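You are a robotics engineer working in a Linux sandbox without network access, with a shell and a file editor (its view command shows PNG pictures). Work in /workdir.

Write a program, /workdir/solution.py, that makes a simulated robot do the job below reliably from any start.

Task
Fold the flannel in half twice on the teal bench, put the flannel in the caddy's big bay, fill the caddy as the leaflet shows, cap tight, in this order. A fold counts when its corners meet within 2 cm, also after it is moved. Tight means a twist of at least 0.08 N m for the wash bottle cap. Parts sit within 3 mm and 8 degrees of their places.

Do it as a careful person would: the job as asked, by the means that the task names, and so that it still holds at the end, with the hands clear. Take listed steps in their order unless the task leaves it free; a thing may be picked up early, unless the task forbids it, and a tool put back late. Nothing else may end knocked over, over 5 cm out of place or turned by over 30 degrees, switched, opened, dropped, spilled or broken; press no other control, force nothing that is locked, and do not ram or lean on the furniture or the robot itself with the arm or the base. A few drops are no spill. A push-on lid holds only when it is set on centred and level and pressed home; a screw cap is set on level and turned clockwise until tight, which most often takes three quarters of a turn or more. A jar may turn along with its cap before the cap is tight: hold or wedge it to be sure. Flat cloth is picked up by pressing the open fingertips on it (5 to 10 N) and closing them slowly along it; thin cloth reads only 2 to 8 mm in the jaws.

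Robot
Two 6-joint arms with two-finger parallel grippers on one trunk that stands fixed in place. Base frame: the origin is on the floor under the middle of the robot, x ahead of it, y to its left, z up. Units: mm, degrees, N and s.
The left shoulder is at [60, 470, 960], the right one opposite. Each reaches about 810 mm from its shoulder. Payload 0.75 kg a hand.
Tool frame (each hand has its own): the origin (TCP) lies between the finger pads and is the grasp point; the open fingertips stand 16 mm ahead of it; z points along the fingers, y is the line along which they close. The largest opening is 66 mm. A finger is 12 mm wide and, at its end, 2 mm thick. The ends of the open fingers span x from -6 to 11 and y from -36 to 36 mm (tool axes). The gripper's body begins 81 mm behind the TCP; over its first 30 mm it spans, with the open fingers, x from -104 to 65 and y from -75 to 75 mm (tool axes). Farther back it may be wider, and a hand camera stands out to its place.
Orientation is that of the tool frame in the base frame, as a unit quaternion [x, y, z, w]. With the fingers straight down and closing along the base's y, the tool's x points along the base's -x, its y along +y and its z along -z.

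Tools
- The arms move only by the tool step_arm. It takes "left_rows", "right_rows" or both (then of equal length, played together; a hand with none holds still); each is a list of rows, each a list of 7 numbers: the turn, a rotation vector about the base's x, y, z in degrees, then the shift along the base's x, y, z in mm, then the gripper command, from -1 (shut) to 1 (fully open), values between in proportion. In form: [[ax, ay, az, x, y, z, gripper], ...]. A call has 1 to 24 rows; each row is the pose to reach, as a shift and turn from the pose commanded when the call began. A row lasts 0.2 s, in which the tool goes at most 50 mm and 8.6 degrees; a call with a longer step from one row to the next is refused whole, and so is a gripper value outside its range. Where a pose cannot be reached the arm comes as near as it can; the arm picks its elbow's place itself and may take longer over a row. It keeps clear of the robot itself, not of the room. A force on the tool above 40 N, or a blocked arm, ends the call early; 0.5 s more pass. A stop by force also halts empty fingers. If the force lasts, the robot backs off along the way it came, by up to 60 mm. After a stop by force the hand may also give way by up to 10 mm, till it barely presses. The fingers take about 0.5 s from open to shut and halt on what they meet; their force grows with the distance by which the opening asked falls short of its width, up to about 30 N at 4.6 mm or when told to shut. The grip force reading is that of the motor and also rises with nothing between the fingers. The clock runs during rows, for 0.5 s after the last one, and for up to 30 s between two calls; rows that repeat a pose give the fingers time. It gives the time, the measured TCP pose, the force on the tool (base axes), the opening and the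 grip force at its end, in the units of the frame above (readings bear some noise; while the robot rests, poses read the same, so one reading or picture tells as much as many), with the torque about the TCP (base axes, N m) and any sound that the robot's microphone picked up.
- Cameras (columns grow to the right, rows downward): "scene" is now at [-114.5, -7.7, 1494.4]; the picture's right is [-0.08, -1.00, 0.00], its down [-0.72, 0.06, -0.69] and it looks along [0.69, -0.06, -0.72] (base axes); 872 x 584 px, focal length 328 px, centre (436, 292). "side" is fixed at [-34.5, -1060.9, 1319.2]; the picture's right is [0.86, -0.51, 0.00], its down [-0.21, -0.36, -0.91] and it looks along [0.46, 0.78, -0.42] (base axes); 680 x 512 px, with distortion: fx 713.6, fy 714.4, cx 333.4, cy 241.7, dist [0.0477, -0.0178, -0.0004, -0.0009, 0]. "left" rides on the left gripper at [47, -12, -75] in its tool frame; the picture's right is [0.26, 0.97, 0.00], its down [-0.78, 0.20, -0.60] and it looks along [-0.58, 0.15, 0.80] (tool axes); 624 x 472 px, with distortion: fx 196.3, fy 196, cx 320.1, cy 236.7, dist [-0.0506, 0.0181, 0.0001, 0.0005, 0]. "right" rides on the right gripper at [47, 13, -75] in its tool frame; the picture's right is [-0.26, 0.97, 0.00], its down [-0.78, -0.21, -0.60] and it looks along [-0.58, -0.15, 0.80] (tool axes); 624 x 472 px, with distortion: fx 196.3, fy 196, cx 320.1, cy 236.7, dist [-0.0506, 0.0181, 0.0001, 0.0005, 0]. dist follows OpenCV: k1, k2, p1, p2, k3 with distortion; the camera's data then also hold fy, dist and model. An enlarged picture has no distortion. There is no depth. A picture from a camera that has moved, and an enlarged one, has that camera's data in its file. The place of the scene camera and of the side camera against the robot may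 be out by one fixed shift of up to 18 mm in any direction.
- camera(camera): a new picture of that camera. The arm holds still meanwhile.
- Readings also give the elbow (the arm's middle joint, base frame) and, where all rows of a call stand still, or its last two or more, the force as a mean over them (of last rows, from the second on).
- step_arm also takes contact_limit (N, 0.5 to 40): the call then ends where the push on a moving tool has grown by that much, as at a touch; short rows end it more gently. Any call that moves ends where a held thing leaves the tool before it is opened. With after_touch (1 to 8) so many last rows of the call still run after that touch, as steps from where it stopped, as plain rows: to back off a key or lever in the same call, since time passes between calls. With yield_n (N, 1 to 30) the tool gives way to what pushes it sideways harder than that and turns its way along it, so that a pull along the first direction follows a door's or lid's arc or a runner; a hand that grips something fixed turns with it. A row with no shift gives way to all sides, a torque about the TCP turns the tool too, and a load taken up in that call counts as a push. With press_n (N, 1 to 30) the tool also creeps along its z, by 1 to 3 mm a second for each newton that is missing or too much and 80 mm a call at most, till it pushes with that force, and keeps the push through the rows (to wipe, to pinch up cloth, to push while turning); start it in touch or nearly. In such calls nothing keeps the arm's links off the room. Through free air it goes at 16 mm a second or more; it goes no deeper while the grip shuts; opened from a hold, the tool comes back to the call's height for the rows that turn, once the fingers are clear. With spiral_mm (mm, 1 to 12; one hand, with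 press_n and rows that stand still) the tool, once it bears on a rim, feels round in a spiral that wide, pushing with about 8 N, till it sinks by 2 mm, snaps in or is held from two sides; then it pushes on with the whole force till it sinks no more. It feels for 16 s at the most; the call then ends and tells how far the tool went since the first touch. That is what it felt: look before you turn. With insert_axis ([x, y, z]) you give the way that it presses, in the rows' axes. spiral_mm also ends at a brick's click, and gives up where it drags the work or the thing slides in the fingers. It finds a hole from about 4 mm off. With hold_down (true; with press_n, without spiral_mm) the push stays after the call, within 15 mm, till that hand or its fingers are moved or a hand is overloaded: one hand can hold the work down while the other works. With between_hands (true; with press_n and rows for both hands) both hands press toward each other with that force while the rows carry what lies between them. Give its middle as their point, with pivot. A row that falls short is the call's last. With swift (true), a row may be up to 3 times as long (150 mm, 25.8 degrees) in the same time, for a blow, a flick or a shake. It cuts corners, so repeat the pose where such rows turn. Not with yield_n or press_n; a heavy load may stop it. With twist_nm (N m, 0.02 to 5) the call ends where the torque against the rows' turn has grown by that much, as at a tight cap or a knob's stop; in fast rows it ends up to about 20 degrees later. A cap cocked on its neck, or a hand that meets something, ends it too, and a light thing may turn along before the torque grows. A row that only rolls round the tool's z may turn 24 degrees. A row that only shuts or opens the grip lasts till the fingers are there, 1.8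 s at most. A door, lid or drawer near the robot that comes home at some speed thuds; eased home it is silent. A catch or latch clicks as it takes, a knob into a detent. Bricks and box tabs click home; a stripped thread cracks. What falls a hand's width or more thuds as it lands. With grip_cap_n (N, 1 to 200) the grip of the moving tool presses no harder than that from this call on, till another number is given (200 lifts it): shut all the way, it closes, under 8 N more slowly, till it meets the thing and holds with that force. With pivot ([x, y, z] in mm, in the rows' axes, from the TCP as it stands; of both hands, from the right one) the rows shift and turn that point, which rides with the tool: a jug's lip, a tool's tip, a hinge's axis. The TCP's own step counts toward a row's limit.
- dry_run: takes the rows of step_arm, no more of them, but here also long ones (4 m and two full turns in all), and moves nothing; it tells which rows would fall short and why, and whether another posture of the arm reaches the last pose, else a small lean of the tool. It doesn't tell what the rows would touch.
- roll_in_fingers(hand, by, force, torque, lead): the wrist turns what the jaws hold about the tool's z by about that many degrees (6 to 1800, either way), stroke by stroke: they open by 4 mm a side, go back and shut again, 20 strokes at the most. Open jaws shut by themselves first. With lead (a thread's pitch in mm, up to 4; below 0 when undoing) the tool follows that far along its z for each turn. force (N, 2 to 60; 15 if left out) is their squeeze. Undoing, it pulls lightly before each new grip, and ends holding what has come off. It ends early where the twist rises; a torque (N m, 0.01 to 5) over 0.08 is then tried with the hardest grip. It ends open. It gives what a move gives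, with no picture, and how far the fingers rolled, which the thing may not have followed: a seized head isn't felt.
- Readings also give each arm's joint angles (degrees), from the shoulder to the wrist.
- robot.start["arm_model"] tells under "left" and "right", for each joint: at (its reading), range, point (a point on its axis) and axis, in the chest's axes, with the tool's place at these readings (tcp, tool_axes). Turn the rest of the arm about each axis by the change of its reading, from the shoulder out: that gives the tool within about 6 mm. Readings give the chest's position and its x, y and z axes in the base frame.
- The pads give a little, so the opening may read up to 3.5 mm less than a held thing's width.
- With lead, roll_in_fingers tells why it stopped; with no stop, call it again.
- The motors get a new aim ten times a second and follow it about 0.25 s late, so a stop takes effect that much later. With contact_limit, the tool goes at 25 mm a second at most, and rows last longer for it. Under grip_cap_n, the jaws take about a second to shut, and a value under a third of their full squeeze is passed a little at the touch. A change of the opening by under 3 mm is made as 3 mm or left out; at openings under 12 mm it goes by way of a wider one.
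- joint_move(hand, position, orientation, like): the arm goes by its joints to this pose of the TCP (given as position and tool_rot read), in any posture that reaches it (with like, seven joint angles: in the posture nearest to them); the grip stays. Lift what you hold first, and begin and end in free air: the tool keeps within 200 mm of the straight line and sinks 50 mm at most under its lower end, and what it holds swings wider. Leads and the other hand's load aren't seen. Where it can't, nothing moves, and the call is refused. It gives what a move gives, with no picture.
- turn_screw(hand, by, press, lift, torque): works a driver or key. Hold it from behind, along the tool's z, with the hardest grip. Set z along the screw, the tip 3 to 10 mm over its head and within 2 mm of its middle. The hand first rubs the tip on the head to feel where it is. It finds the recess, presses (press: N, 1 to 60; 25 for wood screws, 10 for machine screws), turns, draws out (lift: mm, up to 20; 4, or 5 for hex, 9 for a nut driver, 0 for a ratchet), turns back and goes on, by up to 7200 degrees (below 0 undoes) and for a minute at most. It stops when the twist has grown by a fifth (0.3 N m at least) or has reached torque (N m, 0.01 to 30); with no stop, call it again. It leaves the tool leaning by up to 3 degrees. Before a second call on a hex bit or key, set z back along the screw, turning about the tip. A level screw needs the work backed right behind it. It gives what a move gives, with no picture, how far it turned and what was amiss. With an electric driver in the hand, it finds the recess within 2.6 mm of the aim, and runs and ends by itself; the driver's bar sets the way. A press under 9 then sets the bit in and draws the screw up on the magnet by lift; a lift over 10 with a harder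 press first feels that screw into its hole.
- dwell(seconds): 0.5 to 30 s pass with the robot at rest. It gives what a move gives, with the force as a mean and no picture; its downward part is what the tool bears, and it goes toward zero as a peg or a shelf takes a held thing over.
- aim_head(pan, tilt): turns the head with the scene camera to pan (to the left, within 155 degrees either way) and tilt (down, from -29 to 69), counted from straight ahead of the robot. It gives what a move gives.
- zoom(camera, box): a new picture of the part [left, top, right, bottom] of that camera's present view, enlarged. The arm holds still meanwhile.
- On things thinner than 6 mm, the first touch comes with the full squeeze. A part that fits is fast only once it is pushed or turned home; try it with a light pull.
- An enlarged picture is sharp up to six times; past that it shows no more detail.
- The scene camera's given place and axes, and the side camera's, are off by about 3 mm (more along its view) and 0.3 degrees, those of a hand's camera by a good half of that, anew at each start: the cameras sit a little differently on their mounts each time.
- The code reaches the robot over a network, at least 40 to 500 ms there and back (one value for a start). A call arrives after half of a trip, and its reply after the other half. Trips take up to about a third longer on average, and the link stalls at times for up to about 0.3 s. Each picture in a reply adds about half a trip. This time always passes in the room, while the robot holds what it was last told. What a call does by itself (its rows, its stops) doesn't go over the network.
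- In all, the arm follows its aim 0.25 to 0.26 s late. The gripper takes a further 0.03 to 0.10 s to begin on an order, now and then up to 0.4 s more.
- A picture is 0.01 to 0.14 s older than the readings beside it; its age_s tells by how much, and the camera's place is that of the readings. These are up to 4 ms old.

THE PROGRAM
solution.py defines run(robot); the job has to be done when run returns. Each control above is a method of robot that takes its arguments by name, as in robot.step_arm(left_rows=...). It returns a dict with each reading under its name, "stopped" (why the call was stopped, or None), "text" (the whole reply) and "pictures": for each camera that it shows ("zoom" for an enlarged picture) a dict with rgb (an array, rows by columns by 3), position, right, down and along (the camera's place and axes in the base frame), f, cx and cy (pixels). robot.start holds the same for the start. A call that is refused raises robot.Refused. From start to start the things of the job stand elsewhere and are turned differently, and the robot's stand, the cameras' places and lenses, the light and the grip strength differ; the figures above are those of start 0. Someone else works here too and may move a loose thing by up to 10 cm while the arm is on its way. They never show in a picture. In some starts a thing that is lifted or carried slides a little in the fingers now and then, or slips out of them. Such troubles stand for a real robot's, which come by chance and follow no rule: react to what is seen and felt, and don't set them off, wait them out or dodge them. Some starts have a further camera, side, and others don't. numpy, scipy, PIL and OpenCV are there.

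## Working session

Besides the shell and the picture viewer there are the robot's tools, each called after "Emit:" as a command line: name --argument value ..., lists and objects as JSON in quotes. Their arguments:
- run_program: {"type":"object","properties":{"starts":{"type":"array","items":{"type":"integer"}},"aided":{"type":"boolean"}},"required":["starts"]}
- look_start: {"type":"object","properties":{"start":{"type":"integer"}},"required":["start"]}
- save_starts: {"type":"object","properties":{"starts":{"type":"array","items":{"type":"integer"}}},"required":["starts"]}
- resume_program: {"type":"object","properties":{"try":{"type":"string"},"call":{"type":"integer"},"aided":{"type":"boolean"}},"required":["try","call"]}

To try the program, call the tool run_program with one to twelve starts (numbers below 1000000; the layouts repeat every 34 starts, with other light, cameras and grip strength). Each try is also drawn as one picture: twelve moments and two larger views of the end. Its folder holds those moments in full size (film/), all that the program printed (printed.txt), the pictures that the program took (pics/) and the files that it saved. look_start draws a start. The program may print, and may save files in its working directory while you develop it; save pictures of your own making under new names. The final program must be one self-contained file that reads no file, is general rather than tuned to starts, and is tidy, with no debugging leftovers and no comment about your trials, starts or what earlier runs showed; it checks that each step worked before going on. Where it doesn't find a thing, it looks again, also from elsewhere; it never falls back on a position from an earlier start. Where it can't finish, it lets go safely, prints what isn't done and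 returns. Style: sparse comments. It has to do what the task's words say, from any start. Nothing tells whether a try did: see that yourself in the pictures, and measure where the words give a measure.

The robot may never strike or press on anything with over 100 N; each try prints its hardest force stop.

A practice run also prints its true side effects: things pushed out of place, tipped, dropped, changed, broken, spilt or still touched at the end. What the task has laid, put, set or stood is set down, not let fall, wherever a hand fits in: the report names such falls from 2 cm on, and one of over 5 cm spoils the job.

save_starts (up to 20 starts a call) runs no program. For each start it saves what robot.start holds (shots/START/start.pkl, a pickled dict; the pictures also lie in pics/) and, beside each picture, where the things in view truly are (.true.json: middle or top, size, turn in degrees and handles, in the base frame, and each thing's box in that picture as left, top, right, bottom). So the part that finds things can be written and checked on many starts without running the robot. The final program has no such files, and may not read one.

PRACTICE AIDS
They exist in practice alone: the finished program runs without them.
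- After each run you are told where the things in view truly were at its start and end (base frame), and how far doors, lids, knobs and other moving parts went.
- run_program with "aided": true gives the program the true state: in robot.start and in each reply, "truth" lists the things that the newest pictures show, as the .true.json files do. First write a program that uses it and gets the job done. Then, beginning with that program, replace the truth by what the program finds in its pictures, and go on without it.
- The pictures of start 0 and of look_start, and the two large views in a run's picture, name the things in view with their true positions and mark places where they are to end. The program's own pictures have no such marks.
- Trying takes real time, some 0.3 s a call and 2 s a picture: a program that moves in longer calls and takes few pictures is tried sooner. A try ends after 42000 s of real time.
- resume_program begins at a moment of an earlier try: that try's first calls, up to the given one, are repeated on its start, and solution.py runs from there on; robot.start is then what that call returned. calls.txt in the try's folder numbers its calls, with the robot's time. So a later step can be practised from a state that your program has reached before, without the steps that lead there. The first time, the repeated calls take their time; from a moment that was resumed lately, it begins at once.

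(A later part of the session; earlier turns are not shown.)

Emit:
run_program --starts '[1090,1091,1092,1093,1094,1095,1096,1097,1098,1099,1100,1101]'

```text
start 1090: the program ran to its end; ended at 941 s after 491 calls; force stops 0; side effects: none; picture: runs/276_start1090/film.png
truly, at the start (base frame, mm): flannel middle [479.0, 171.0, 741.0], its own corners [[301.0, 303.0, 741.0], [347.0, 6.0, 741.0], [647.0, 44.0, 741.0], [602.0, 343.0, 743.0]], 100% lying open; teal bench top [570.0, 30.0, 740.0], turned -90.0 degrees; caddy's big bay top [501.0, -120.0, 748.0], turned -90.0 degrees; velvet record brush middle [470.0, -365.0, 758.0], turned 143.0 degrees; record wash bottle middle [564.0, -380.0, 780.0], turned 85.0 degrees; record weight middle [646.0, -339.0, 758.0], turned 82.0 degrees; spindle adapter middle [305.0, -300.0, 749.0], turned -61.0 degrees; spindle adapter middle [351.0, -424.0, 749.0], turned -62.0 degrees; stylus brush middle [466.0, -279.0, 760.0], turned -121.0 degrees; wash bottle cap middle [417.0, -254.0, 749.0], turned 8.0 degrees; brush stand middle [545.0, -285.0, 749.0], turned -180.0 degrees; record care caddy middle [435.0, -120.0, 761.0], turned -90.0 degrees
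truly, at the end (base frame, mm): flannel middle [522.0, -86.0, 756.0], its own corners [[593.0, -29.0, 754.0], [585.0, -24.0, 750.0], [582.0, -24.0, 749.0], [553.0, -24.0, 749.0]], 24% lying open; teal bench top [570.0, 30.0, 740.0], turned -90.0 degrees; caddy's big bay top [501.0, -120.0, 748.0], turned -90.0 degrees; velvet record brush middle [305.0, -85.0, 772.0], turned -90.0 degrees; record wash bottle middle [307.0, -184.0, 794.0], turned 180.0 degrees; record weight middle [367.0, -61.0, 772.0], turned 127.0 degrees; spindle adapter middle [367.0, -124.0, 781.0], turned -46.0 degrees; spindle adapter middle [366.0, -125.0, 763.0], turned -31.0 degrees; stylus brush middle [373.0, -185.0, 774.0], turned -106.0 degrees; wash bottle cap middle [307.0, -184.0, 829.0], turned -37.0 degrees; brush stand middle [545.0, -285.0, 749.0], turned -180.0 degrees; record care caddy middle [435.0, -120.0, 761.0], turned -90.0 degrees

start 1091: the program ran to its end; ended at 1116 s after 510 calls; force stops 0; side effects: none; picture: runs/276_start1091/film.png
truly, at the start (base frame, mm): flannel middle [491.0, 261.0, 741.0], its own corners [[360.0, 440.0, 741.0], [314.0, 141.0, 741.0], [613.0, 89.0, 741.0], [659.0, 388.0, 743.0]], 100% lying open; teal bench top [620.0, 80.0, 740.0], turned -90.0 degrees; caddy's big bay top [551.0, -70.0, 748.0], turned -90.0 degrees; velvet record brush middle [344.0, -290.0, 758.0], turned 174.0 degrees; record wash bottle middle [439.0, -342.0, 780.0], turned -13.0 degrees; record weight middle [504.0, -406.0, 758.0], turned -84.0 degrees; spindle adapter middle [714.0, -255.0, 749.0], turned 42.0 degrees; spindle adapter middle [501.0, -245.0, 749.0], turned -79.0 degrees; stylus brush middle [508.0, -315.0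, 760.0], turned -99.0 degrees; wash bottle cap middle [394.0, -219.0, 749.0], turned 13.0 degrees; record care caddy middle [485.0, -70.0, 761.0], turned -90.0 degrees; brush stand middle [595.0, -235.0, 749.0], turned 180.0 degrees
truly, at the end (base frame, mm): flannel middle [575.0, -36.0, 754.0], its own corners [[644.0, 26.0, 749.0], [641.0, 26.0, 754.0], [640.0, 26.0, 752.0], [644.0, 25.0, 751.0]], 25% lying open; teal bench top [620.0, 80.0, 740.0], turned -90.0 degrees; caddy's big bay top [552.0, -70.0, 748.0], turned -90.0 degrees; velvet record brush middle [356.0, -33.0, 772.0], turned -90.0 degrees; record wash bottle middle [359.0, -135.0, 794.0], turned 90.0 degrees; record weight middle [417.0, -10.0, 772.0], turned -44.0 degrees; spindle adapter middle [417.0, -75.0, 763.0], turned 68.0 degrees; spindle adapter middle [418.0, -74.0, 781.0], turned -79.0 degrees; stylus brush middle [423.0, -134.0, 774.0], turned -69.0 degrees; wash bottle cap middle [359.0, -135.0, 829.0], turned -2.0 degrees

start 1092: the program ran to its end; ended at 739 s after 398 calls; force stops 0; side effects: none; picture: runs/276_start1092/film.png
truly, at the start (base frame, mm): flannel middle [519.0, 258.0, 741.0], its own corners [[383.0, 433.0, 741.0], [345.0, 134.0, 741.0], [646.0, 89.0, 741.0], [684.0, 389.0, 743.0]], 100% lying open; teal bench top [620.0, 80.0, 740.0], turned -90.0 degrees; caddy's big bay top [551.0, -70.0, 748.0], turned -90.0 degrees; velvet record brush middle [380.0, -375.0, 758.0], turned -107.0 degrees; record wash bottle middle [440.0, -266.0, 780.0], turned 75.0 degrees; record weight middle [704.0, -278.0, 758.0], turned 93.0 degrees; spindle adapter middle [324.0, -231.0, 749.0], turned -134.0 degrees; spindle adapter middle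 [578.0, -318.0, 749.0], turned -81.0 degrees; stylus brush middle [517.0, -269.0, 760.0], turned 115.0 degrees; wash bottle cap middle [482.0, -336.0, 749.0], turned 50.0 degrees; record care caddy middle [485.0, -70.0, 761.0], turned -90.0 degrees; brush stand middle [595.0, -235.0, 749.0], turned 180.0 degrees
truly, at the end (base frame, mm): flannel middle [575.0, -28.0, 756.0], its own corners [[644.0, 23.0, 749.0], [644.0, 26.0, 752.0], [644.0, 25.0, 751.0], [637.0, 24.0, 749.0]], 22% lying open; teal bench top [620.0, 80.0, 740.0], turned -90.0 degrees; caddy's big bay top [552.0, -70.0, 748.0], turned -90.0 degrees; velvet record brush middle [356.0, -33.0, 772.0], turned -90.0 degrees; record wash bottle middle [358.0, -133.0, 794.0], turned 179.0 degrees; record weight middle [418.0, -9.0, 772.0], turned 137.0 degrees; spindle adapter middle [418.0, -73.0, 763.0], turned -133.0 degrees; spindle adapter middle [418.0, -74.0, 781.0], turned -51.0 degrees; stylus brush middle [424.0, -133.0, 774.0], turned 129.0 degrees; wash bottle cap middle [358.0, -133.0, 829.0], turned 80.0 degrees; brush stand middle [595.0, -235.0, 749.0], turned 180.0 degrees

start 1093: the program ran to its end; ended at 886 s after 442 calls; force stops 0; side effects: none; picture: runs/276_start1093/film.png
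truly, at the start (base frame, mm): flannel middle [511.0, 173.0, 741.0], its own corners [[325.0, 294.0, 741.0], [388.0, -1.0, 741.0], [686.0, 56.0, 741.0], [624.0, 351.0, 743.0]], 100% lying open; teal bench top [670.0, -20.0, 740.0], turned -90.0 degrees; caddy's big bay top [601.0, -170.0, 748.0], turned -90.0 degrees; velvet record brush middle [376.0, -417.0, 758.0], turned 109.0 degrees; record wash bottle middle [774.0, -379.0, 780.0], turned -127.0 degrees; record weight middle [617.0, -405.0, 758.0], turned -59.0 degrees; spindle adapter middle [705.0, -391.0, 749.0], turned -115.0 degrees; spindle adapter middle [483.0, -492.0, 749.0], turned -58.0 degrees; stylus brush middle [503.0, -429.0, 760.0], turned -48.0 degrees; wash bottle cap middle [541.0, -360.0, 749.0], turned -131.0 degrees; brush stand middle [645.0, -335.0, 749.0], turned 180.0 degrees; record care caddy middle [535.0, -170.0, 761.0], turned -90.0 degrees
truly, at the end (base frame, mm): flannel middle [622.0, -136.0, 754.0], its own corners [[694.0, -74.0, 749.0], [688.0, -74.0, 753.0], [690.0, -75.0, 751.0], [690.0, -76.0, 750.0]], 25% lying open; teal bench top [670.0, -20.0, 740.0], turned -90.0 degrees; caddy's big bay top [602.0, -170.0, 748.0], turned -90.0 degrees; velvet record brush middle [406.0, -133.0, 772.0], turned -90.0 degrees; record wash bottle middle [409.0, -233.0, 794.0], turned 179.0 degrees; record weight middle [469.0, -109.0, 772.0], turned -15.0 degrees; spindle adapter middle [468.0, -173.0, 781.0], turned -85.0 degrees; spindle adapter middle [468.0, -173.0, 763.0], turned -58.0 degrees; stylus brush middle [473.0, -234.0, 774.0], turned -17.0 degrees; wash bottle cap middle [409.0, -233.0, 829.0], turned -116.0 degrees; brush stand middle [645.0, -335.0, 749.0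], turned 180.0 degrees; record care caddy middle [536.0, -169.0, 761.0], turned -90.0 degrees

start 1094: the program ran to its end; ended at 833 s after 404 calls; force stops 0; side effects: none; picture: runs/276_start1094/film.png
truly, at the start (base frame, mm): flannel middle [492.0, 287.0, 741.0], its own corners [[321.0, 427.0, 741.0], [351.0, 127.0, 741.0], [654.0, 151.0, 741.0], [623.0, 452.0, 743.0]], 100% lying open; teal bench top [620.0, 80.0, 740.0], turned -90.0 degrees; caddy's big bay top [551.0, -70.0, 748.0], turned -90.0 degrees; velvet record brush middle [372.0, -266.0, 758.0], turned 72.0 degrees; record wash bottle middle [409.0, -362.0, 780.0], turned -19.0 degrees; record weight middle [497.0, -355.0, 758.0], turned 144.0 degrees; spindle adapter middle [519.0, -226.0, 749.0], turned -63.0 degrees; spindle adapter middle [686.0, -356.0, 749.0], turned -48.0 degrees; stylus brush middle [657.0, -205.0, 760.0], turned -172.0 degrees; wash bottle cap middle [499.0, -288.0, 749.0], turned -121.0 degrees; record care caddy middle [485.0, -70.0, 761.0], turned -90.0 degrees; brush stand middle [595.0, -235.0, 749.0], turned 180.0 degrees
truly, at the end (base frame, mm): flannel middle [574.0, -30.0, 756.0], its own corners [[643.0, 17.0, 752.0], [639.0, 25.0, 760.0], [639.0, 26.0, 750.0], [642.0, 25.0, 749.0]], 24% lying open; teal bench top [620.0, 80.0, 740.0], turned -90.0 degrees; caddy's big bay top [551.0, -70.0, 748.0], turned -90.0 degrees; velvet record brush middle [355.0, -35.0, 772.0], turned 90.0 degrees; record wash bottle middle [358.0, -134.0, 794.0], turned 89.0 degrees; record weight middle [417.0, -9.0, 772.0], turned 175.0 degrees; spindle adapter middle [417.0, -73.0, 781.0], turned -48.0 degrees; spindle adapter middle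 [417.0, -73.0, 763.0], turned -18.0 degrees; stylus brush middle [423.0, -134.0, 774.0], turned -157.0 degrees; wash bottle cap middle [358.0, -134.0, 829.0], turned -106.0 degrees; brush stand middle [595.0, -235.0, 749.0], turned 180.0 degrees

start 1095: the program ran to its end; ended at 939 s after 409 calls; force stops 0; side effects: none; picture: runs/276_start1095/film.png
truly, at the start (base frame, mm): flannel middle [402.0, 266.0, 741.0], its own corners [[246.0, 423.0, 741.0], [245.0, 121.0, 741.0], [549.0, 115.0, 741.0], [549.0, 417.0, 743.0]], 100% lying open; teal bench top [520.0, 80.0, 740.0], turned -90.0 degrees; caddy's big bay top [451.0, -70.0, 748.0], turned -90.0 degrees; velvet record brush middle [242.0, -269.0, 758.0], turned -115.0 degrees; record wash bottle middle [383.0, -223.0, 780.0], turned -107.0 degrees; record weight middle [517.0, -308.0, 758.0], turned -141.0 degrees; spindle adapter middle [575.0, -392.0, 749.0], turned -51.0 degrees; spindle adapter middle [320.0, -273.0, 749.0], turned -163.0 degrees; stylus brush middle [401.0, -404.0, 760.0], turned 43.0 degrees; wash bottle cap middle [670.0, -215.0, 749.0], turned -3.0 degrees; brush stand middle [495.0, -235.0, 749.0], turned 180.0 degrees; record care caddy middle [385.0, -70.0, 761.0], turned -90.0 degrees
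truly, at the end (base frame, mm): flannel middle [475.0, -31.0, 757.0], its own corners [[543.0, 26.0, 749.0], [543.0, 26.0, 751.0], [540.0, 24.0, 751.0], [536.0, 26.0, 750.0]], 22% lying open; teal bench top [520.0, 80.0, 740.0], turned -90.0 degrees; caddy's big bay top [452.0, -70.0, 748.0], turned -90.0 degrees; velvet record brush middle [255.0, -34.0, 772.0], turned -90.0 degrees; record wash bottle middle [258.0, -134.0, 794.0], turned -90.0 degrees; record weight middle [318.0, -9.0, 772.0], turned -96.0 degrees; spindle adapter middle [317.0, -74.0, 781.0], turned -13.0 degrees; spindle adapter middle [317.0, -74.0, 763.0], turned -134.0 degrees; stylus brush middle [323.0, -134.0, 774.0], turned 73.0 degrees; wash bottle cap middle [258.0, -134.0, 829.0], turned 41.0 degrees; brush stand middle [495.0, -235.0, 749.0], turned 180.0 degrees

start 1096: the program ran to its end; ended at 1187 s after 521 calls; force stops 0; side effects: none; picture: runs/276_start1096/film.png
truly, at the start (base frame, mm): flannel middle [473.0, 139.0, 741.0], its own corners [[279.0, 246.0, 741.0], [364.0, -44.0, 741.0], [657.0, 36.0, 741.0], [572.0, 326.0, 743.0]], 100% lying open; teal bench top [620.0, -20.0, 740.0], turned -90.0 degrees; caddy's big bay top [551.0, -170.0, 748.0], turned -90.0 degrees; velvet record brush middle [380.0, -457.0, 758.0], turned 79.0 degrees; record wash bottle middle [300.0, -397.0, 780.0], turned 140.0 degrees; record weight middle [536.0, -434.0, 758.0], turned -77.0 degrees; spindle adapter middle [678.0, -541.0, 749.0], turned 123.0 degrees; spindle adapter middle [672.0, -350.0, 749.0], turned 26.0 degrees; stylus brush middle [502.0, -345.0, 760.0], turned 83.0 degrees; wash bottle cap middle [505.0, -545.0, 749.0], turned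 -125.0 degrees; record care caddy middle [485.0, -170.0, 761.0], turned -90.0 degrees; brush stand middle [595.0, -335.0, 749.0], turned -180.0 degrees
truly, at the end (base frame, mm): flannel middle [578.0, -145.0, 754.0], its own corners [[642.0, -81.0, 749.0], [644.0, -73.0, 753.0], [643.0, -74.0, 751.0], [644.0, -93.0, 750.0]], 25% lying open; teal bench top [620.0, -20.0, 740.0], turned -90.0 degrees; caddy's big bay top [553.0, -169.0, 748.0], turned -90.0 degrees; velvet record brush middle [356.0, -132.0, 772.0], turned 91.0 degrees; record wash bottle middle [359.0, -232.0, 794.0], turned 89.0 degrees; record weight middle [418.0, -109.0, 772.0], turned -32.0 degrees; spindle adapter middle [418.0, -172.0, 763.0], turned 167.0 degrees; spindle adapter middle [418.0, -173.0, 781.0], turned 57.0 degrees; stylus brush middle [424.0, -234.0, 774.0], turned 98.0 degrees; wash bottle cap middle [359.0, -232.0, 829.0], turned -65.0 degrees; brush stand middle [595.0, -335.0, 749.0], turned -180.0 degrees; record care caddy middle [486.0, -169.0, 761.0], turned -90.0 degrees

start 1097: the program ran to its end; ended at 783 s after 365 calls; force stops 0; side effects: none; picture: runs/276_start1097/film.png
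truly, at the start (base frame, mm): flannel middle [475.0, 216.0, 741.0], its own corners [[327.0, 381.0, 741.0], [310.0, 80.0, 741.0], [613.0, 57.0, 741.0], [630.0, 358.0, 743.0]], 100% lying open; teal bench top [570.0, 30.0, 740.0], turned -90.0 degrees; caddy's big bay top [501.0, -120.0, 748.0], turned -90.0 degrees; velvet record brush middle [295.0, -314.0, 758.0], turned -89.0 degrees; record wash bottle middle [475.0, -273.0, 780.0], turned -32.0 degrees; record weight middle [428.0, -413.0, 758.0], turned -83.0 degrees; spindle adapter middle [529.0, -392.0, 749.0], turned 111.0 degrees; spindle adapter middle [599.0, -304.0, 749.0], turned 91.0 degrees; stylus brush middle [384.0, -315.0, 760.0], turned -133.0 degrees; wash bottle cap middle [245.0, -268.0, 749.0], turned -85.0 degrees; brush stand middle [545.0, -285.0, 749.0], turned 180.0 degrees; record care caddy middle [435.0, -120.0, 761.0], turned -90.0 degrees
truly, at the end (base frame, mm): flannel middle [525.0, -87.0, 756.0], its own corners [[593.0, -26.0, 749.0], [591.0, -24.0, 753.0], [593.0, -24.0, 749.0], [589.0, -27.0, 751.0]], 24% lying open; teal bench top [570.0, 30.0, 740.0], turned -90.0 degrees; caddy's big bay top [502.0, -120.0, 748.0], turned -90.0 degrees; velvet record brush middle [306.0, -84.0, 772.0], turned -90.0 degrees; record wash bottle middle [308.0, -184.0, 794.0], turned -1.0 degrees; record weight middle [368.0, -60.0, 772.0], turned -55.0 degrees; spindle adapter middle [367.0, -124.0, 763.0], turned 141.0 degrees; spindle adapter middle [368.0, -124.0, 781.0], turned 121.0 degrees; stylus brush middle [373.0, -184.0, 774.0], turned -118.0 degrees; wash bottle cap middle [308.0, -184.0, 829.0], turned -41.0 degrees; brush stand middle [545.0, -285.0, 749.0], turned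 180.0 degrees; record care caddy middle [435.0, -120.0, 761.0], turned -90.0 degrees

start 1098: the program ran to its end; ended at 888 s after 443 calls; force stops 0; side effects: none; picture: runs/276_start1098/film.png
truly, at the start (base frame, mm): flannel middle [421.0, 226.0, 741.0], its own corners [[281.0, 398.0, 741.0], [250.0, 98.0, 741.0], [552.0, 60.0, 741.0], [583.0, 361.0, 743.0]], 100% lying open; teal bench top [570.0, 30.0, 740.0], turned -90.0 degrees; caddy's big bay top [501.0, -120.0, 748.0], turned -90.0 degrees; velvet record brush middle [295.0, -291.0, 758.0], turned 59.0 degrees; record wash bottle middle [445.0, -276.0, 780.0], turned -82.0 degrees; record weight middle [472.0, -442.0, 758.0], turned -153.0 degrees; spindle adapter middle [342.0, -390.0, 749.0], turned -136.0 degrees; spindle adapter middle [607.0, -348.0, 749.0], turned -31.0 degrees; stylus brush middle [637.0, -192.0, 760.0], turned 139.0 degrees; wash bottle cap middle [676.0, -333.0, 749.0], turned 39.0 degrees; record care caddy middle [435.0, -120.0, 761.0], turned -90.0 degrees; brush stand middle [545.0, -285.0, 749.0], turned 180.0 degrees
truly, at the end (base frame, mm): flannel middle [530.0, -81.0, 758.0], its own corners [[593.0, -27.0, 749.0], [593.0, -33.0, 752.0], [593.0, -24.0, 749.0], [587.0, -25.0, 754.0]], 22% lying open; teal bench top [570.0, 30.0, 740.0], turned -90.0 degrees; caddy's big bay top [502.0, -120.0, 748.0], turned -90.0 degrees; velvet record brush middle [305.0, -84.0, 772.0], turned 90.0 degrees; record wash bottle middle [308.0, -184.0, 794.0], turned 0.0 degrees; record weight middle [367.0, -59.0, 772.0], turned -93.0 degrees; spindle adapter middle [368.0, -124.0, 781.0], turned -106.0 degrees; spindle adapter middle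 [368.0, -123.0, 763.0], turned 0.0 degrees; stylus brush middle [373.0, -184.0, 774.0], turned -49.0 degrees; wash bottle cap middle [308.0, -184.0, 829.0], turned 78.0 degrees; brush stand middle [545.0, -285.0, 749.0], turned 180.0 degrees; record care caddy middle [435.0, -120.0, 761.0], turned -90.0 degrees

start 1099: the program ran to its end; ended at 802 s after 403 calls; force stops 0; side effects: none; picture: runs/276_start1099/film.png
truly, at the start (base frame, mm): flannel middle [491.0, 264.0, 741.0], its own corners [[358.0, 441.0, 741.0], [315.0, 143.0, 741.0], [615.0, 93.0, 741.0], [658.0, 392.0, 743.0]], 100% lying open; teal bench top [620.0, 80.0, 740.0], turned -90.0 degrees; caddy's big bay top [551.0, -70.0, 748.0], turned -90.0 degrees; velvet record brush middle [307.0, -242.0, 758.0], turned -93.0 degrees; record wash bottle middle [507.0, -358.0, 780.0], turned -22.0 degrees; record weight middle [528.0, -256.0, 758.0], turned -112.0 degrees; spindle adapter middle [408.0, -257.0, 749.0], turned -22.0 degrees; spindle adapter middle [334.0, -360.0, 749.0], turned 13.0 degrees; stylus brush middle [559.0, -325.0, 760.0], turned 96.0 degrees; wash bottle cap middle [516.0, -416.0, 749.0], turned -169.0 degrees; record care caddy middle [485.0, -70.0, 761.0], turned -90.0 degrees; brush stand middle [595.0, -235.0, 749.0], turned 180.0 degrees
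truly, at the end (base frame, mm): flannel middle [575.0, -36.0, 756.0], its own corners [[644.0, 24.0, 749.0], [641.0, 24.0, 755.0], [637.0, 24.0, 754.0], [643.0, 24.0, 751.0]], 22% lying open; teal bench top [620.0, 80.0, 740.0], turned -90.0 degrees; caddy's big bay top [552.0, -71.0, 748.0], turned -90.0 degrees; velvet record brush middle [355.0, -34.0, 772.0], turned -90.0 degrees; record wash bottle middle [358.0, -134.0, 794.0], turned 90.0 degrees; record weight middle [417.0, -11.0, 772.0], turned -97.0 degrees; spindle adapter middle [417.0, -75.0, 763.0], turned -7.0 degrees; spindle adapter middle [418.0, -74.0, 781.0], turned 43.0 degrees; stylus brush middle [422.0, -134.0, 774.0], turned 125.0 degrees; wash bottle cap middle [358.0, -134.0, 829.0], turned -125.0 degrees

start 1100: the program ran to its end; ended at 1931 s after 1380 calls; force stops 0; side effects: none; picture: runs/276_start1100/film.png
truly, at the start (base frame, mm): flannel middle [404.0, 316.0, 741.0], its own corners [[227.0, 450.0, 741.0], [269.0, 151.0, 741.0], [570.0, 187.0, 741.0], [529.0, 486.0, 743.0]], 100% lying open; teal bench top [570.0, 130.0, 740.0], turned -90.0 degrees; caddy's big bay top [501.0, -20.0, 748.0], turned -90.0 degrees; velvet record brush middle [287.0, -281.0, 758.0], turned 177.0 degrees; record wash bottle middle [432.0, -247.0, 780.0], turned 91.0 degrees; record weight middle [525.0, -363.0, 758.0], turned 155.0 degrees; spindle adapter middle [508.0, -288.0, 749.0], turned 152.0 degrees; spindle adapter middle [608.0, -189.0, 749.0], turned 125.0 degrees; stylus brush middle [255.0, -187.0, 760.0], turned 74.0 degrees; wash bottle cap middle [344.0, -208.0, 749.0], turned 55.0 degrees; brush stand middle [545.0, -185.0, 749.0], turned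 -180.0 degrees; record care caddy middle [435.0, -20.0, 761.0], turned -90.0 degrees
truly, at the end (base frame, mm): flannel middle [525.0, 22.0, 754.0], its own corners [[600.0, 82.0, 749.0], [588.0, 82.0, 758.0], [585.0, 82.0, 756.0], [597.0, 82.0, 757.0]], 23% lying open; teal bench top [570.0, 130.0, 740.0], turned -90.0 degrees; caddy's big bay top [506.0, -13.0, 748.0], turned -91.0 degrees; velvet record brush middle [437.0, -371.0, 757.0], turned -165.0 degrees; record wash bottle middle [436.0, -297.0, 758.0], turned -95.0 degrees; record weight middle [373.0, 50.0, 772.0], turned -163.0 degrees; spindle adapter middle [372.0, -14.0, 763.0], turned -165.0 degrees; spindle adapter middle [372.0, -14.0, 781.0], turned 168.0 degrees; stylus brush middle [377.0, -74.0, 774.0], turned 57.0 degrees; wash bottle cap middle [344.0, -208.0, 749.0], turned 55.0 degrees
Not done: fill the caddy; screw the cap on tight (the velvet brush could not be put in its place)

start 1101: the program ran to its end; ended at 807 s after 392 calls; force stops 0; side effects: none; picture: runs/276_start1101/film.png
truly, at the start (base frame, mm): flannel middle [407.0, 221.0, 741.0], its own corners [[224.0, 346.0, 741.0], [281.0, 50.0, 741.0], [580.0, 100.0, 741.0], [523.0, 397.0, 743.0]], 100% lying open; teal bench top [520.0, 80.0, 740.0], turned -90.0 degrees; caddy's big bay top [451.0, -70.0, 748.0], turned -90.0 degrees; velvet record brush middle [253.0, -323.0, 758.0], turned 102.0 degrees; record wash bottle middle [326.0, -277.0, 780.0], turned -84.0 degrees; record weight middle [357.0, -422.0, 758.0], turned 125.0 degrees; spindle adapter middle [404.0, -323.0, 749.0], turned 5.0 degrees; spindle adapter middle [646.0, -256.0, 749.0], turned -81.0 degrees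; stylus brush middle [387.0, -259.0, 760.0], turned 34.0 degrees; wash bottle cap middle [611.0, -397.0, 749.0], turned 51.0 degrees; brush stand middle [495.0, -235.0, 749.0], turned 180.0 degrees; record care caddy middle [385.0, -70.0, 761.0], turned -90.0 degrees
truly, at the end (base frame, mm): flannel middle [475.0, -31.0, 755.0], its own corners [[543.0, 23.0, 749.0], [541.0, 26.0, 752.0], [540.0, 25.0, 750.0], [543.0, 24.0, 749.0]], 24% lying open; teal bench top [520.0, 80.0, 740.0], turned -90.0 degrees; caddy's big bay top [452.0, -70.0, 748.0], turned -90.0 degrees; velvet record brush middle [256.0, -33.0, 772.0], turned -90.0 degrees; record wash bottle middle [258.0, -134.0, 794.0], turned -2.0 degrees; record weight middle [317.0, -9.0, 772.0], turned 166.0 degrees; spindle adapter middle [317.0, -74.0, 781.0], turned 99.0 degrees; spindle adapter middle [317.0, -75.0, 763.0], turned 78.0 degrees; stylus brush middle [324.0, -134.0, 774.0], turned 52.0 degrees; wash bottle cap middle [258.0, -134.0, 829.0], turned 109.0 degrees; brush stand middle [495.0, -235.0, 749.0], turned 180.0 degrees
```

View /workdir/runs/276_start1100/film.png

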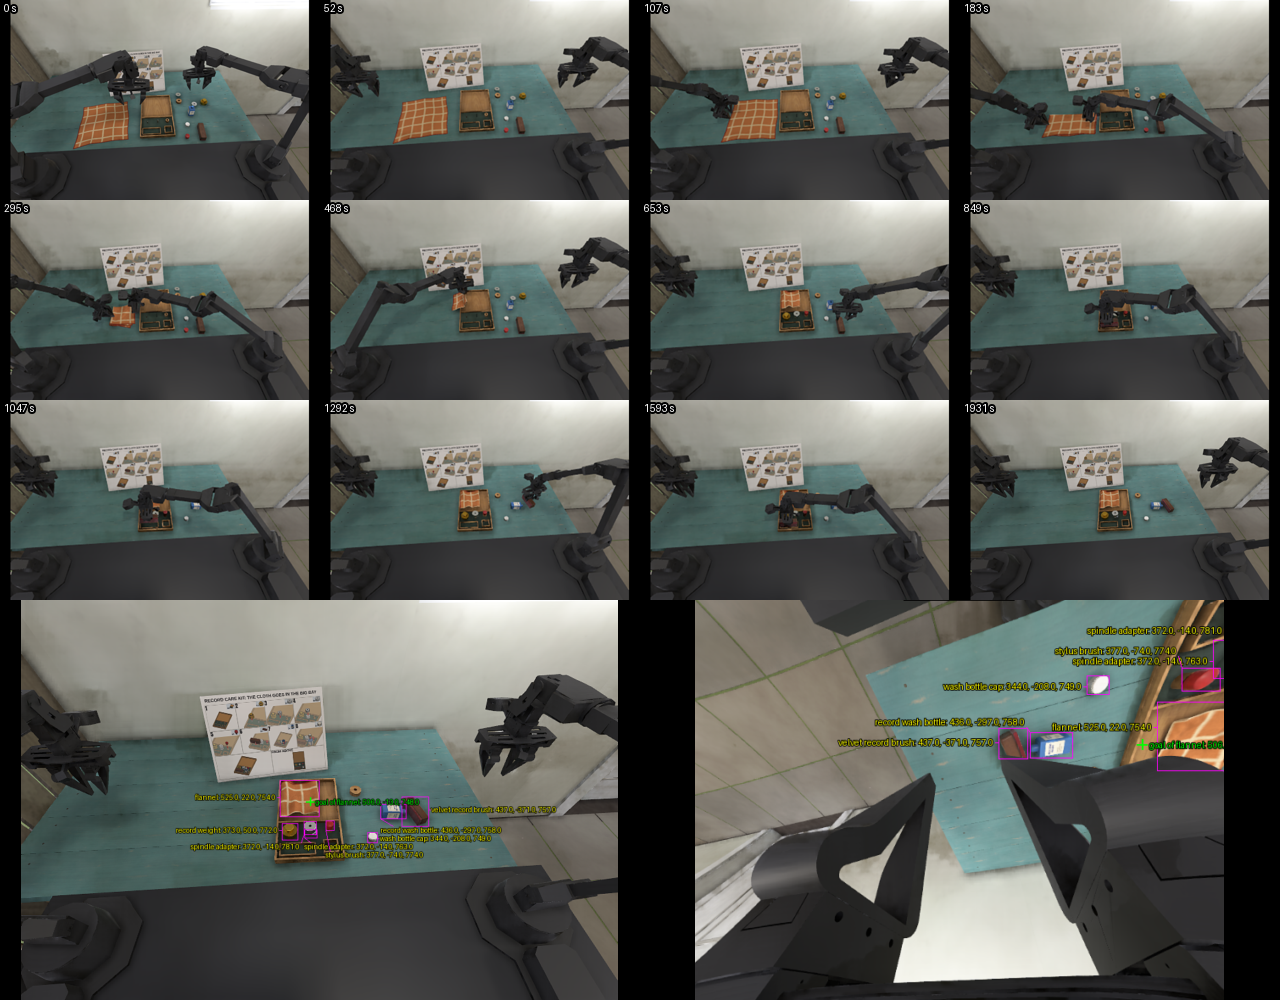

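```bash
cd /workdir; cat src/p_parts.py
```

```text
# ---------------------------------------------------------------- the parts

PAD = vec(3.5, 0, 11)
# The ways to hold each kind: height of the pads, width, whether it is round there, squeeze, and a cost.
HOLDS = {
    "weight": [(29, 28, True, 30, 0)],
    "adapter": [(9.5, 38, True, 20, 0)],
    "stylus brush": [(27.5, 24.6, True, 15, 0)],
    "velvet brush": [(22, 34, False, 20, 0)],
    "bottle": [(48, 36, False, 15, 0), (72, 16, True, 20, 35)],
    "cap": [(9.5, 27, True, 12, 0)],
}
# The leaflet's steps: part, its place and turn in the caddy, and the height of what it has to pass over.
SEATS = [("weight", SHORT_PEG, 0, 30.5), ("adapter", TALL_PEG, 0, 42.5), ("adapter", TALL_PEG + 18 * UP, 0, 42.5),
         ("stylus brush", SOCKET, 0, 28), ("velvet brush", LONG_FRAME, 90, RIM), ("bottle", SQUARE_FRAME, 0, 28)]
CAP_ON, CAP_TRAVEL = 73.0, 6.0


class Part:
    def __init__(self, name):
        self.name, self.T, self.seat, self.upset = name, None, None, False

    @property
    def kind(self):
        return KINDS[self.name]


def grips(kind, T, hold):
    """The tool poses that give this hold of a part at T, each with a cost.
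    A part that has fallen over is best taken aslant, so that the hand can right it."""
    height, _, is_round = hold[:3]
    if lies(T):
        foot = heading(-T[:3, 2])
        poses = [(abs(lean - 50) / 3, side, hand_pose(apply(T, UP * (height + 1.5)) + UP * abs(side) / 8, foot + turn, lean, foot))
                 for turn in (0, 180) for lean in (50, 43, 20, 0, -20, -40) for side in (0, -12, 12, -24, 24)]
    elif not stands(T):
        poses = [(53 - lean, 0, hand_pose(apply(T, UP * (height - 2.5)), facing, lean))
                 for facing in range(0, 360, 15) for lean in (53, 45)]
    else:
        poses = [(abs(lean) / 2, side, T @ hand_pose((0, 0, height + abs(lean) / 20), facing, lean))
                 for facing in range(0, 360, 15 if is_round else kind.turn)
                 for lean in (0, 8, 16, 23, 30, 36, 42, 48, -8, -16)
                 for side in ((0,) if is_round else (0, -10, 10, -20, 20, -30, 30))]
    return [(cost + 2 * abs(side) + 40 * bool(side), P @ pose(R=rot((side * DEG, 0, 0))) @ pose(-PAD)) for cost, side, P in poses]


def crowding(free):
    return np.inf if free < 2.5 else max(0, 12 - free) ** 2 / 3


class Parts(Bench):
    """Finds the loose parts and moves them with the right hand."""

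    def __init__(self, robot):
        super().__init__(robot)
        self.parts = [Part(name) for name in KINDS for _ in range(2 if name == "adapter" else 1)]
        self.load = None

    def known(self, but=None):
        for part in self.parts:
            if part.seat is not None:
                part.T = self.caddy @ part.seat
        return [part for part in self.parts if part.T is not None and part is not but]

    @property
    def trunk(self):
        return Solid(flat_pose(self.right.error[6] - 115, 0), 300, 700, -100, 95)

    def solids(self, but=None):
        room = [self.trunk, Solid(self.leaflet @ pose((87, 0, 0)), 90, 214, 0, 310)]
        return room + caddy_solids(self.caddy) + [s for part in self.known(but) for s in part_solids(part.kind, part.T)]

    # Finding

    def take_stock(self, view, low, high):
        """Brings the places of the loose parts up to date from a view of the bench within these bounds."""
        view = copy.copy(view)
        view.hide(apply(self.caddy, box_corners((-165, -103, 0), (165, 103, RIM))), 1)
        view.hide(apply(self.leaflet, PAGE * (1, 0.98, 1)), 0)
        for part in self.known():
            if part.seat is not None:
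                view.hide(apply(part.T, part.kind.points), 2)
        for name, kind in KINDS.items():
            loose = [part for part in self.parts if part.name == name and part.seat is None]
            rests = kind.rests if any(part.upset for part in loose) else kind.rests[:len(loose) > 0]
            hits = [hit for rest in rests for hit in spot_parts(view, kind, low, high, rest)]
            for score, fit in sorted(hits, key=lambda hit: -hit[0] - 1.5 * hit[1].share):
                moves = [25 if part.T is None else norm((part.T - fit.T)[:2, 3]) for part in loose]
                if loose and min(moves) < 115 and view.sees(view.project(apply(fit.T, kind.middle)), 0):
                    note('  stock', name, score, fit.share, fit.count, fit.T[:3, 3], fit.T[:3, 2])  #dev
                    part = loose.pop(np.argmin(moves))
                    part.T = shifted(fit.T, UP * (BENCH - apply(fit.T, kind.points)[:, 2].min()))
                    view.hide(apply(fit.T, kind.points), 2)

    def outlooks(self, near=None):
        """Views of the bench, with their bounds: from the hand about a place, from the head, then from all over."""
        arm = self.right
        low, high = self.area + vec(-220, -520, 0), self.area + vec(330, -40, 0)
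        spots = [low + (high - low) * vec(a, b, 0) for a, b in ((0.6, 0.75), (0.25, 0.75), (0.25, 0.3), (0.7, 0.3))]
        for spot in ([] if near is None else [near]) + [None] + spots + [self.caddy[:3, 3]]:
            if spot is None:
                self.park(arm)
                yield self.scene(box_corners(low, high + 40 * UP)), low, high
                continue
            way, far = arm.bearing(spot), norm((spot - arm.shoulder)[:2])
            p = arm.shoulder + toward(way) * np.clip(far + 55, 260, 570)
            self.travel(hand_pose(vec(*p[:2], BENCH + 160), way, np.clip((far - 480) / 6, 0, 40)), width=OPEN)
            yield arm.look(np.r_[ring(150, 0), ring(110, 70)] + vec(*spot[:2], BENCH)), spot - 150, spot + 150

    def search(self, wanted, near=None):
        """Looks about until these parts are found. Returns whether they are."""
        for k, (view, low, high) in enumerate(self.outlooks(near)):
            keep_view(view, what='search', low=low, high=high)  #dev
            for part in wanted:
                part.upset |= part.T is None and (k > 1 or near is not None)
            self.take_stock(view, low, high)
            if all(part.T is not None for part in wanted):
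                return True
        return False

    def closely(self, part, doubt, view=None):
        """The pose of a part that is about where it is thought to be, as the hand sees it; else None."""
        view = view or self.right.look(widened(apply(part.T, part.kind.box), 18 + doubt))
        for other in self.known(part):
            if norm(apply(other.T, other.kind.middle) - view.eye) < norm(apply(part.T, part.kind.middle) - view.eye):
                view.hide(apply(other.T, other.kind.points))
        guesses = part.kind.either_way(part.T) if part.upset and doubt > 2 else [part.T]
        hits = [(*locate(view, part.kind, T, standing_doubt(part.kind, T, doubt, 2, 1.5 * doubt)), T) for T in guesses]
        evidence = [fit.count * (fit.share - 0.55) for fit, *_ in hits]
        reverse = cap_reversed(view, hits[0][0].T) if part.name == "cap" else evidence[-1] > evidence[0] + 4
        fit, score, guess = hits[-1 if reverse else 0]
        note('  closely', part.name, score, fit.share, fit.count, gap(fit.T, part.T) / vec(1, 1, 1, DEG, DEG, DEG))  #dev
        keep_view(view, what='closely', name=part.name, T=fit.T, guess=part.T)  #dev
        enough = np.interp(score, (0.05, 0.1, 0.35, 0.4, 0.7, 0.9), (1.1, 0.8, 0.6, 0.5, 0.5, 0.38))
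        return as_level_as(fit.T, guess) if fit.share > enough else None

    def in_hand(self, part, view, held):
        """The pose of the held part in the tool frame, or None if it is not seen there."""
        guess = view.tool @ held
        axes = lever(guess[:3, 3] - apply(view.tool, PAD)) @ np.kron(np.eye(2), view.tool[:3, :3])
        for doubt in ((1, 0.4, 1.5, 0.8, 1.2, 0.8), (4, 0.6, 4, 2, 8, 3)):
            fit, score = locate(view, part.kind, guess, axes @ np.diag(doubt * vec(1, 1, 1, DEG, DEG, DEG)))
            note('  in hand', part.name, score, fit.share, fit.count, gap(inv(view.tool) @ fit.T, held) / vec(1, 1, 1, DEG, DEG, DEG))  #dev
            keep_view(view, what='held', name=part.name, T=fit.T, guess=guess)  #dev
            if fit.share > 0.58 and fit.count > 30:
                return inv(view.tool) @ fit.T
        return None

    def caddy_in(self, view):
        """The caddy's pose as this view from the hand shows it."""
        for part in self.known():
            view.hide(apply(part.T, part.kind.points), 4)
        view.hide(apply(self.caddy, box_corners((-22, -93, 10), (155, 93, 24))))
        sigma = vec(2, 2, 2, 0.3 * DEG, 0.3 * DEG, 0.5 * DEG)
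        fit = fit_caddy(view, self.caddy, np.diag(sigma ** 2))
        note('  caddy', fit.share, fit.count, gap(fit.T, self.caddy) / vec(1, 1, 1, DEG, DEG, DEG))  #dev
        if fit.share < 0.55 or fit.count < 60:
            return None
        self.caddy = flat_pose(*fit.T[:2, 3], heading(fit.T[:3, 0]))
        return fit.T

    # Planning

    def awkwardness(self, T):
        """A cost of this pose for the right arm; infinite if it is out of its range."""
        arm = self.right
        roll = abs(wrap(facing_of(T) - arm.bearing(T[:3, 3])))
        stretch, (bend, down) = arm.stretch(T), arm.bend(T)
        cramped = apply(T, BODY)[:, 2].min() < BENCH + 7 or self.trunk.distance(apply(T, (0, 0, -WRIST))) < 95
        if stretch > -3 or roll > 125 or bend > 115 or down < 0 or cramped:
            return np.inf
        return roll / 15 + max(0, stretch + 25) / 4 + max(0, 22 - bend)

    def grasps(self, part):
        """Ways to take a part, cheapest first: cost, tool pose in the part's frame, hold."""
        ways = []
        for hold in HOLDS[part.name]:
            ways += [(hold[4] + cost + self.awkwardness(T), inv(part.T) @ T, hold) for cost, T in grips(part.kind, part.T, hold)]
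        ways = [way for way in ways if way[0] < np.inf]
        solids = self.solids(part)
        for hold in HOLDS[part.name]:
            chosen = [k for k, way in enumerate(ways) if way[2] is hold]
            if chosen:
                poses = [part.T @ ways[k][1] @ pose((0, 0, -back)) for k in chosen for back in (0, 25)]
                room = clearance(poses, hand_points(min(hold[1] + 18, OPEN)), solids).reshape(-1, 2).min(1)
                for k, free in zip(chosen, room):
                    ways[k] = (ways[k][0] + crowding(free), *ways[k][1:])
        return sorted((way for way in ways if way[0] < np.inf), key=lambda way: way[0])

    def placings(self, part, held, width, target):
        """The cheapest way to have the held part at this pose, or at one that looks the same: cost and pose."""
        turns = [target @ flat_pose(0, 0, yaw, 0) for yaw in range(0, 360, part.kind.turn or 15)]
        poses = [T @ inv(held) for T in turns]
        costs = [self.awkwardness(T) + self.awkwardness(shifted(T, 40 * UP)) if T[2, 2] < -0.55 else np.inf for T in poses]
        room = clearance(poses, hand_points(width + 10), self.solids(part))
        return min(((cost / 2 + crowding(free), T) for cost, free, T in zip(costs, room, turns)), key=lambda way: way[0])

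    def travel(self, T, load=None, arm=None, **options):
        """Takes a hand up, over everything and down to T. load: points of what it holds, in its frame."""
        arm = arm or self.right
        arm.sync()
        points = hand_points(arm.width) if load is None else np.r_[hand_points(arm.width), load]
        solids = self.solids() + [Solid(flat_pose(0, 0), 2000, 2000, -100, 20 if load is not None else 85)]
        for height in range(0, 260, 10):
            ends = [arm.raised(end, height) for end in (arm.aim, T)]
            way = arm.arc(*ends, 25)
            if clearance(way, points, solids).min() >= 14:
                break
        arm.go(ends[0], *arm.arc(*ends)[1:], T, **options)

    # Handling

    def still_fits(self, part, G, doubt):
        """Brings the part's pose up to date from close by. Returns whether the planned grasp of it is still good."""
        planned, part.T = part.T, self.closely(part, doubt)
        if part.T is None or norm(gap(part.T, planned) * vec(1, 1, 0, 0, 0, 40)) > 15:
            return False
        return self.right.stretch(part.T @ G) < 0

    def pick(self, part, target, near=None):
        """Takes a part so that it can be brought to the target. The load is then: part, pose in the hand, hold."""
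        arm = self.right
        for _ in range(6):
            if part.T is None and not self.search([part], near):
                raise Trouble(f"the {part.name} was not found")
            ways = self.grasps(part)
            if not ways:
                near, part.T = part.T[:3, 3], None
                continue
            cost, G, hold = min(((cost + min(self.placings(part, inv(G), hold[1], target)[0], 100), G, hold)
                                 for cost, G, hold in ways[:25]), key=lambda way: way[0])
            note('pick', part.name, cost, 'tilt', 180 - tilt_of(G), 'facing', facing_of(part.T @ G), hold)  #dev
            opening, near = min(hold[1] + 18, OPEN), apply(part.T, part.kind.middle)
            above = max(part.kind.height - hold[0], 15 * lies(part.T)) + 14
            self.travel(part.T @ G @ pose((0, 0, -above - 30)), width=opening)
            if not self.still_fits(part, G, 6):
                continue
            arm.go(part.T @ G @ pose((0, 0, -above)), speed=80, trim=True)
            if not self.still_fits(part, G, 2):
                continue
            arm.go(part.T @ G, speed=50, trim=True)
            arm.settle(part.T @ G, PAD, within=1.2, depth=1.5, turn=2.0, tries=4)
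            held = inv(arm.T) @ part.T
            arm.set_width(hold[1] + 5)
            arm.set_width(0, grip_cap_n=hold[3])
            note('  gripped', arm.width, float(arm.value('grasp_force')), gap(held, inv(G))[:3])  #dev
            if abs(arm.width - hold[1] + 1) < 4:
                self.load, part.T = (part, shifted(held, vec(0, -apply(held, UP * hold[0])[1], 0)), hold), None
                return
            self.let_go(part, hold)
        raise Trouble(f"the {part.name} could not be picked up")

    def let_go(self, part, hold):
        arm, self.load = self.right, None
        arm.set_width(min(hold[1] + 9, OPEN), 2)
        arm.go(arm.aim @ pose((0, 0, -(part.kind.height - hold[0] + 25))), speed=60)

    def held_now(self, part, held, around):
        """Looks at the held part and at these points. Returns the view, and the part's pose in the hand."""
        arm = self.right
        view = arm.look(np.r_[apply(arm.T @ held, widened(part.kind.box, 8)), around])
        seen = self.in_hand(part, view, held)
        if seen is None and arm.width < 10:
            raise Stopped("the fingers hold nothing")
        held = held if seen is None else seen
        view.hide(apply(view.tool @ held, part.kind.points), 5)
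        return view, held

    def insert(self, part, held, hold, seat, top):
        """Brings the held part over its seat, lowers it and lets go once it has gone in; else sets it down."""
        arm = self.right
        cost, target = self.placings(part, held, hold[1], self.caddy @ seat)
        if cost == np.inf or not hold[2] and abs(held[1, 2]) > 0.1:
            return self.set_down(part, held, hold)
        seat = inv(self.caddy) @ target
        over = top - seat[2, 3]
        self.travel(shifted(target, UP * (over + 12)) @ inv(held), apply(held, part.kind.points[::7]), speed=130)
        for _ in range(5):
            view, held = self.held_now(part, held, apply(target, ring(80, 0)))
            caddy = self.caddy_in(view)
            if caddy is None:
                caddy = self.regain_caddy(part, held)
                self.travel(shifted(caddy @ seat, UP * (over + 12)) @ inv(held), apply(held, part.kind.points[::7]))
            target = caddy @ seat
            foot, ready = held[:3, 3], shifted(target, UP * (over + 3)) @ inv(held)
            arm.go(ready, speed=40, trim=True)
            arm.settle(ready, foot, within=1.0, depth=1.5, turn=1.2)
            if norm((apply(arm.T, foot) - target[:3, 3])[:2]) > 4:
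                continue
            arm.go(shifted(target, UP * max(over - 8, -1)) @ inv(held), speed=25, trim=True)
            note('  entered', apply(arm.T, foot) - target[:3, 3], over, arm.value('wrist_force'))  #dev
            if apply(arm.T, foot)[2] - target[2, 3] < over - 4:
                arm.go(shifted(target, -2 * UP) @ inv(held), speed=35)
                note('  down', apply(arm.T, foot) - target[:3, 3], arm.value('wrist_force'))  #dev
                if np.abs(apply(arm.T, foot) - target[:3, 3]).max() < 4:
                    part.seat = seat
                    return self.let_go(part, hold)
            arm.go(shifted(target, UP * (over + 7)) @ inv(held), speed=40)
        self.set_down(part, held, hold)

    def regain_caddy(self, part, held):
        """With a part in the hand: finds the caddy again in a wide view, or else with the scene camera."""
        view = self.right.look()
        view.hide(apply(view.tool @ held, part.kind.points), 5)
        caddy = self.caddy_in(view)
        if caddy is None:
            self.find_caddy()
        return self.caddy if caddy is None else caddy

    def set_down(self, part, held, hold):
        """Puts the held part on a free place of the bench where it is easy to take up again;
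        on its side, unless it stood upright."""
        arm, kind, solids = self.right, part.kind, self.solids(part)
        spots = self.area + lattice((-120, -350, 0), (160, -170, 0), 20)
        room = np.min([solid.distance(spots + 10 * UP) for solid in solids], 0)
        spot = spots[np.argmax(np.minimum(room, 90) - abs(np.linalg.norm((spots - arm.shoulder)[:, :2], axis=1) - 400) / 8)]
        rest = np.eye(4)
        if not stands(arm.T @ held):
            rest = kind.on_side @ pose(R=rot(UP * -heading(held[2, :3]) * DEG))
        turns = [flat_pose(*spot[:2], arm.bearing(spot) + yaw) @ rest for yaw in range(-180, 180, 15)]
        room = clearance([T @ inv(held) for T in turns], hand_points(hold[1] + 10), solids)
        again = [grips(kind, T, hold)[0][1] if lies(T) else T @ inv(held) for T in turns]
        more = clearance(again, hand_points(hold[1] + 18), solids)
        target = turns[np.argmin([self.awkwardness(T @ inv(held)) + min(crowding(free), 500) + min(self.awkwardness(P) + crowding(then), 100)
                                  for T, free, P, then in zip(turns, room, again, more)])]
        note('set down', part.name, spot)  #dev
        self.travel(shifted(target, 20 * UP) @ inv(held), apply(held, kind.points[::7]), speed=130)
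        held = self.held_now(part, held, ring(50, 0) + spot)[1]
        arm.go(shifted(target, 6 * UP) @ inv(held), speed=40, trim=True)
        arm.go(shifted(target, -2 * UP) @ inv(held), speed=25, trim=True)
        part.T = target
        self.let_go(part, hold)

    def unload(self):
        if self.load:
            self.rise(self.right, self.right.aim[2, 3] - BENCH + 35)
            self.set_down(*self.load)

    def seated(self, part):
        """How far over its seat the part is seen to stand; None if it is not seen there."""
        self.known()
        view = self.right.look(np.r_[apply(part.T, part.kind.box), apply(self.caddy @ part.seat, ring(80, 0))])
        caddy = self.caddy_in(copy.copy(view))
        part.T = (self.caddy if caddy is None else caddy) @ part.seat
        planned, seen = part.T, self.closely(part, 2, view)
        if seen is None or norm((seen - planned)[:2, 3]) > 3 or part.name == "velvet brush" and aslant(view, part.kind, planned):
            return None
        return seen[2, 3] - planned[2, 3]

    def put(self, name, seat, top):
        """Puts a part of this kind in a seat of the caddy, and sees that it is there."""
        arm, near = self.right, None
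        part = min((part for part in self.parts if part.name == name and part.seat is None), key=lambda part: part.T is None)
        for _ in range(8):
            try:
                self.unload()
                self.pick(part, self.caddy @ seat, near)
                arm.go(arm.raised(arm.aim, arm.aim[2, 3] - BENCH + 15), speed=50)
                self.insert(*self.load, seat, top)
            except Stopped:
                if not self.load or arm.width < 10:
                    near, part.T = apply(arm.T, PAD), None
                    part.seat = seat if norm((near - apply(self.caddy, seat[:3, 3]))[:2]) < 30 else None
                    self.let_go(part, HOLDS[name][0])
            if part.seat is not None:
                rise = self.seated(part)
                note('SEATED', name, rise)  #dev
                if rise is not None and -6 < rise < 3.5:
                    return
                part.seat = None
        raise Trouble(f"the {name} could not be put in its place")

    # The cap

    def about(self, cap, roll):
        middle = apply(cap.T, 8 * UP)
        return hand_pose(middle, self.right.bearing(middle) + roll) @ pose((-1.5, 0, -PAD[2]))

    def twist(self, cap, by, step):
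        """Grips the cap from above and turns it clockwise. Returns whether it resisted."""
        arm, resisted = self.right, False
        turns = np.arange(by / 2, -by / 2 - 0.1, -step)
        arm.go(*(self.about(cap, turn) for turn in np.linspace(arm.roll, turns[0], 4)[1:]), width=42, speed=120)
        arm.settle(self.about(cap, turns[0]), PAD, within=1.0, depth=1.5, turn=1.2)
        arm.set_width(32)
        arm.set_width(0, grip_cap_n=17)
        try:
            if abs(arm.width - 25.5) < 3:
                arm.follow([self.about(cap, turn) for turn in turns[1:]], twist_nm=0.12)
        except Stopped as stop:
            resisted = "torque" in str(stop)
        note('  twist', by, resisted, turns[0] - arm.roll, arm.width, arm.value('wrist_torque'), arm.value('wrist_force'))  #dev
        arm.set_width(42)
        arm.sync()
        return resisted

    def unhooked(self, cap):
        """How high the cap stands. One that is caught on a fingertip comes free as the loose jaws roll round it."""
        arm, low = self.right, cap.T
        for roll in (40, 60, 80, None):
            rise = self.seated(cap)
            if rise is not None or roll is None:
                return rise
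            cap.T = low
            arm.set_width(31)
            arm.go(self.about(cap, arm.roll + roll * np.sign(0.5 - arm.roll)), speed=60)
            arm.set_width(42, 2)

    def screw_down(self, cap):
        """Turns the cap until it is down on the bottle and twice in a row resists the twist."""
        arm = self.right
        self.known()
        above = apply(cap.T, 45 * UP)
        if norm(above - arm.aim[:3, 3]) > 60:
            self.travel(hand_pose(above, arm.bearing(above)), width=42)
        arm.go(hand_pose(above, arm.facing), width=42, speed=80)
        rise, stops = self.seated(cap), 0
        for _ in range(14):
            if rise is None or stops == 2:
                break
            cap.T = shifted(cap.T, rise * UP)
            stops = stops + 1 if self.twist(cap, *((45, 2.5) if stops else (230, 4.8))) else 0
            rise = self.unhooked(cap)
            note('CAP', rise, stops, [(t['yaw'], t['foot_top_z'][0], t['centre']) for n in ('wash bottle cap', 'record wash bottle') for t in true_thing(self.robot, n)])  #dev
        arm.go(shifted(arm.aim, 40 * UP), speed=60)
        return stops == 2 and rise is not None and rise < -CAP_TRAVEL / 2

    def fill(self):
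        self.search(self.parts)
        for name, at, yaw, top in SEATS[sum(part.seat is not None for part in self.parts):]:
            self.put(name, pose(at) @ flat_pose(0, 0, yaw, 0), top)
            checkpoint(self, 'part%d' % sum(p.seat is not None for p in self.parts))  #dev

    def cap_bottle(self):
        bottle, cap = (next(part for part in self.parts if part.name == name) for name in ("bottle", "cap"))
        if cap.seat is None:
            self.put("cap", bottle.seat @ pose((0, 0, CAP_ON)), FLOOR + bottle.kind.height)
        checkpoint(self, 'capon')  #dev
        if not self.screw_down(cap):
            raise Trouble("the cap is not screwed tight")
```

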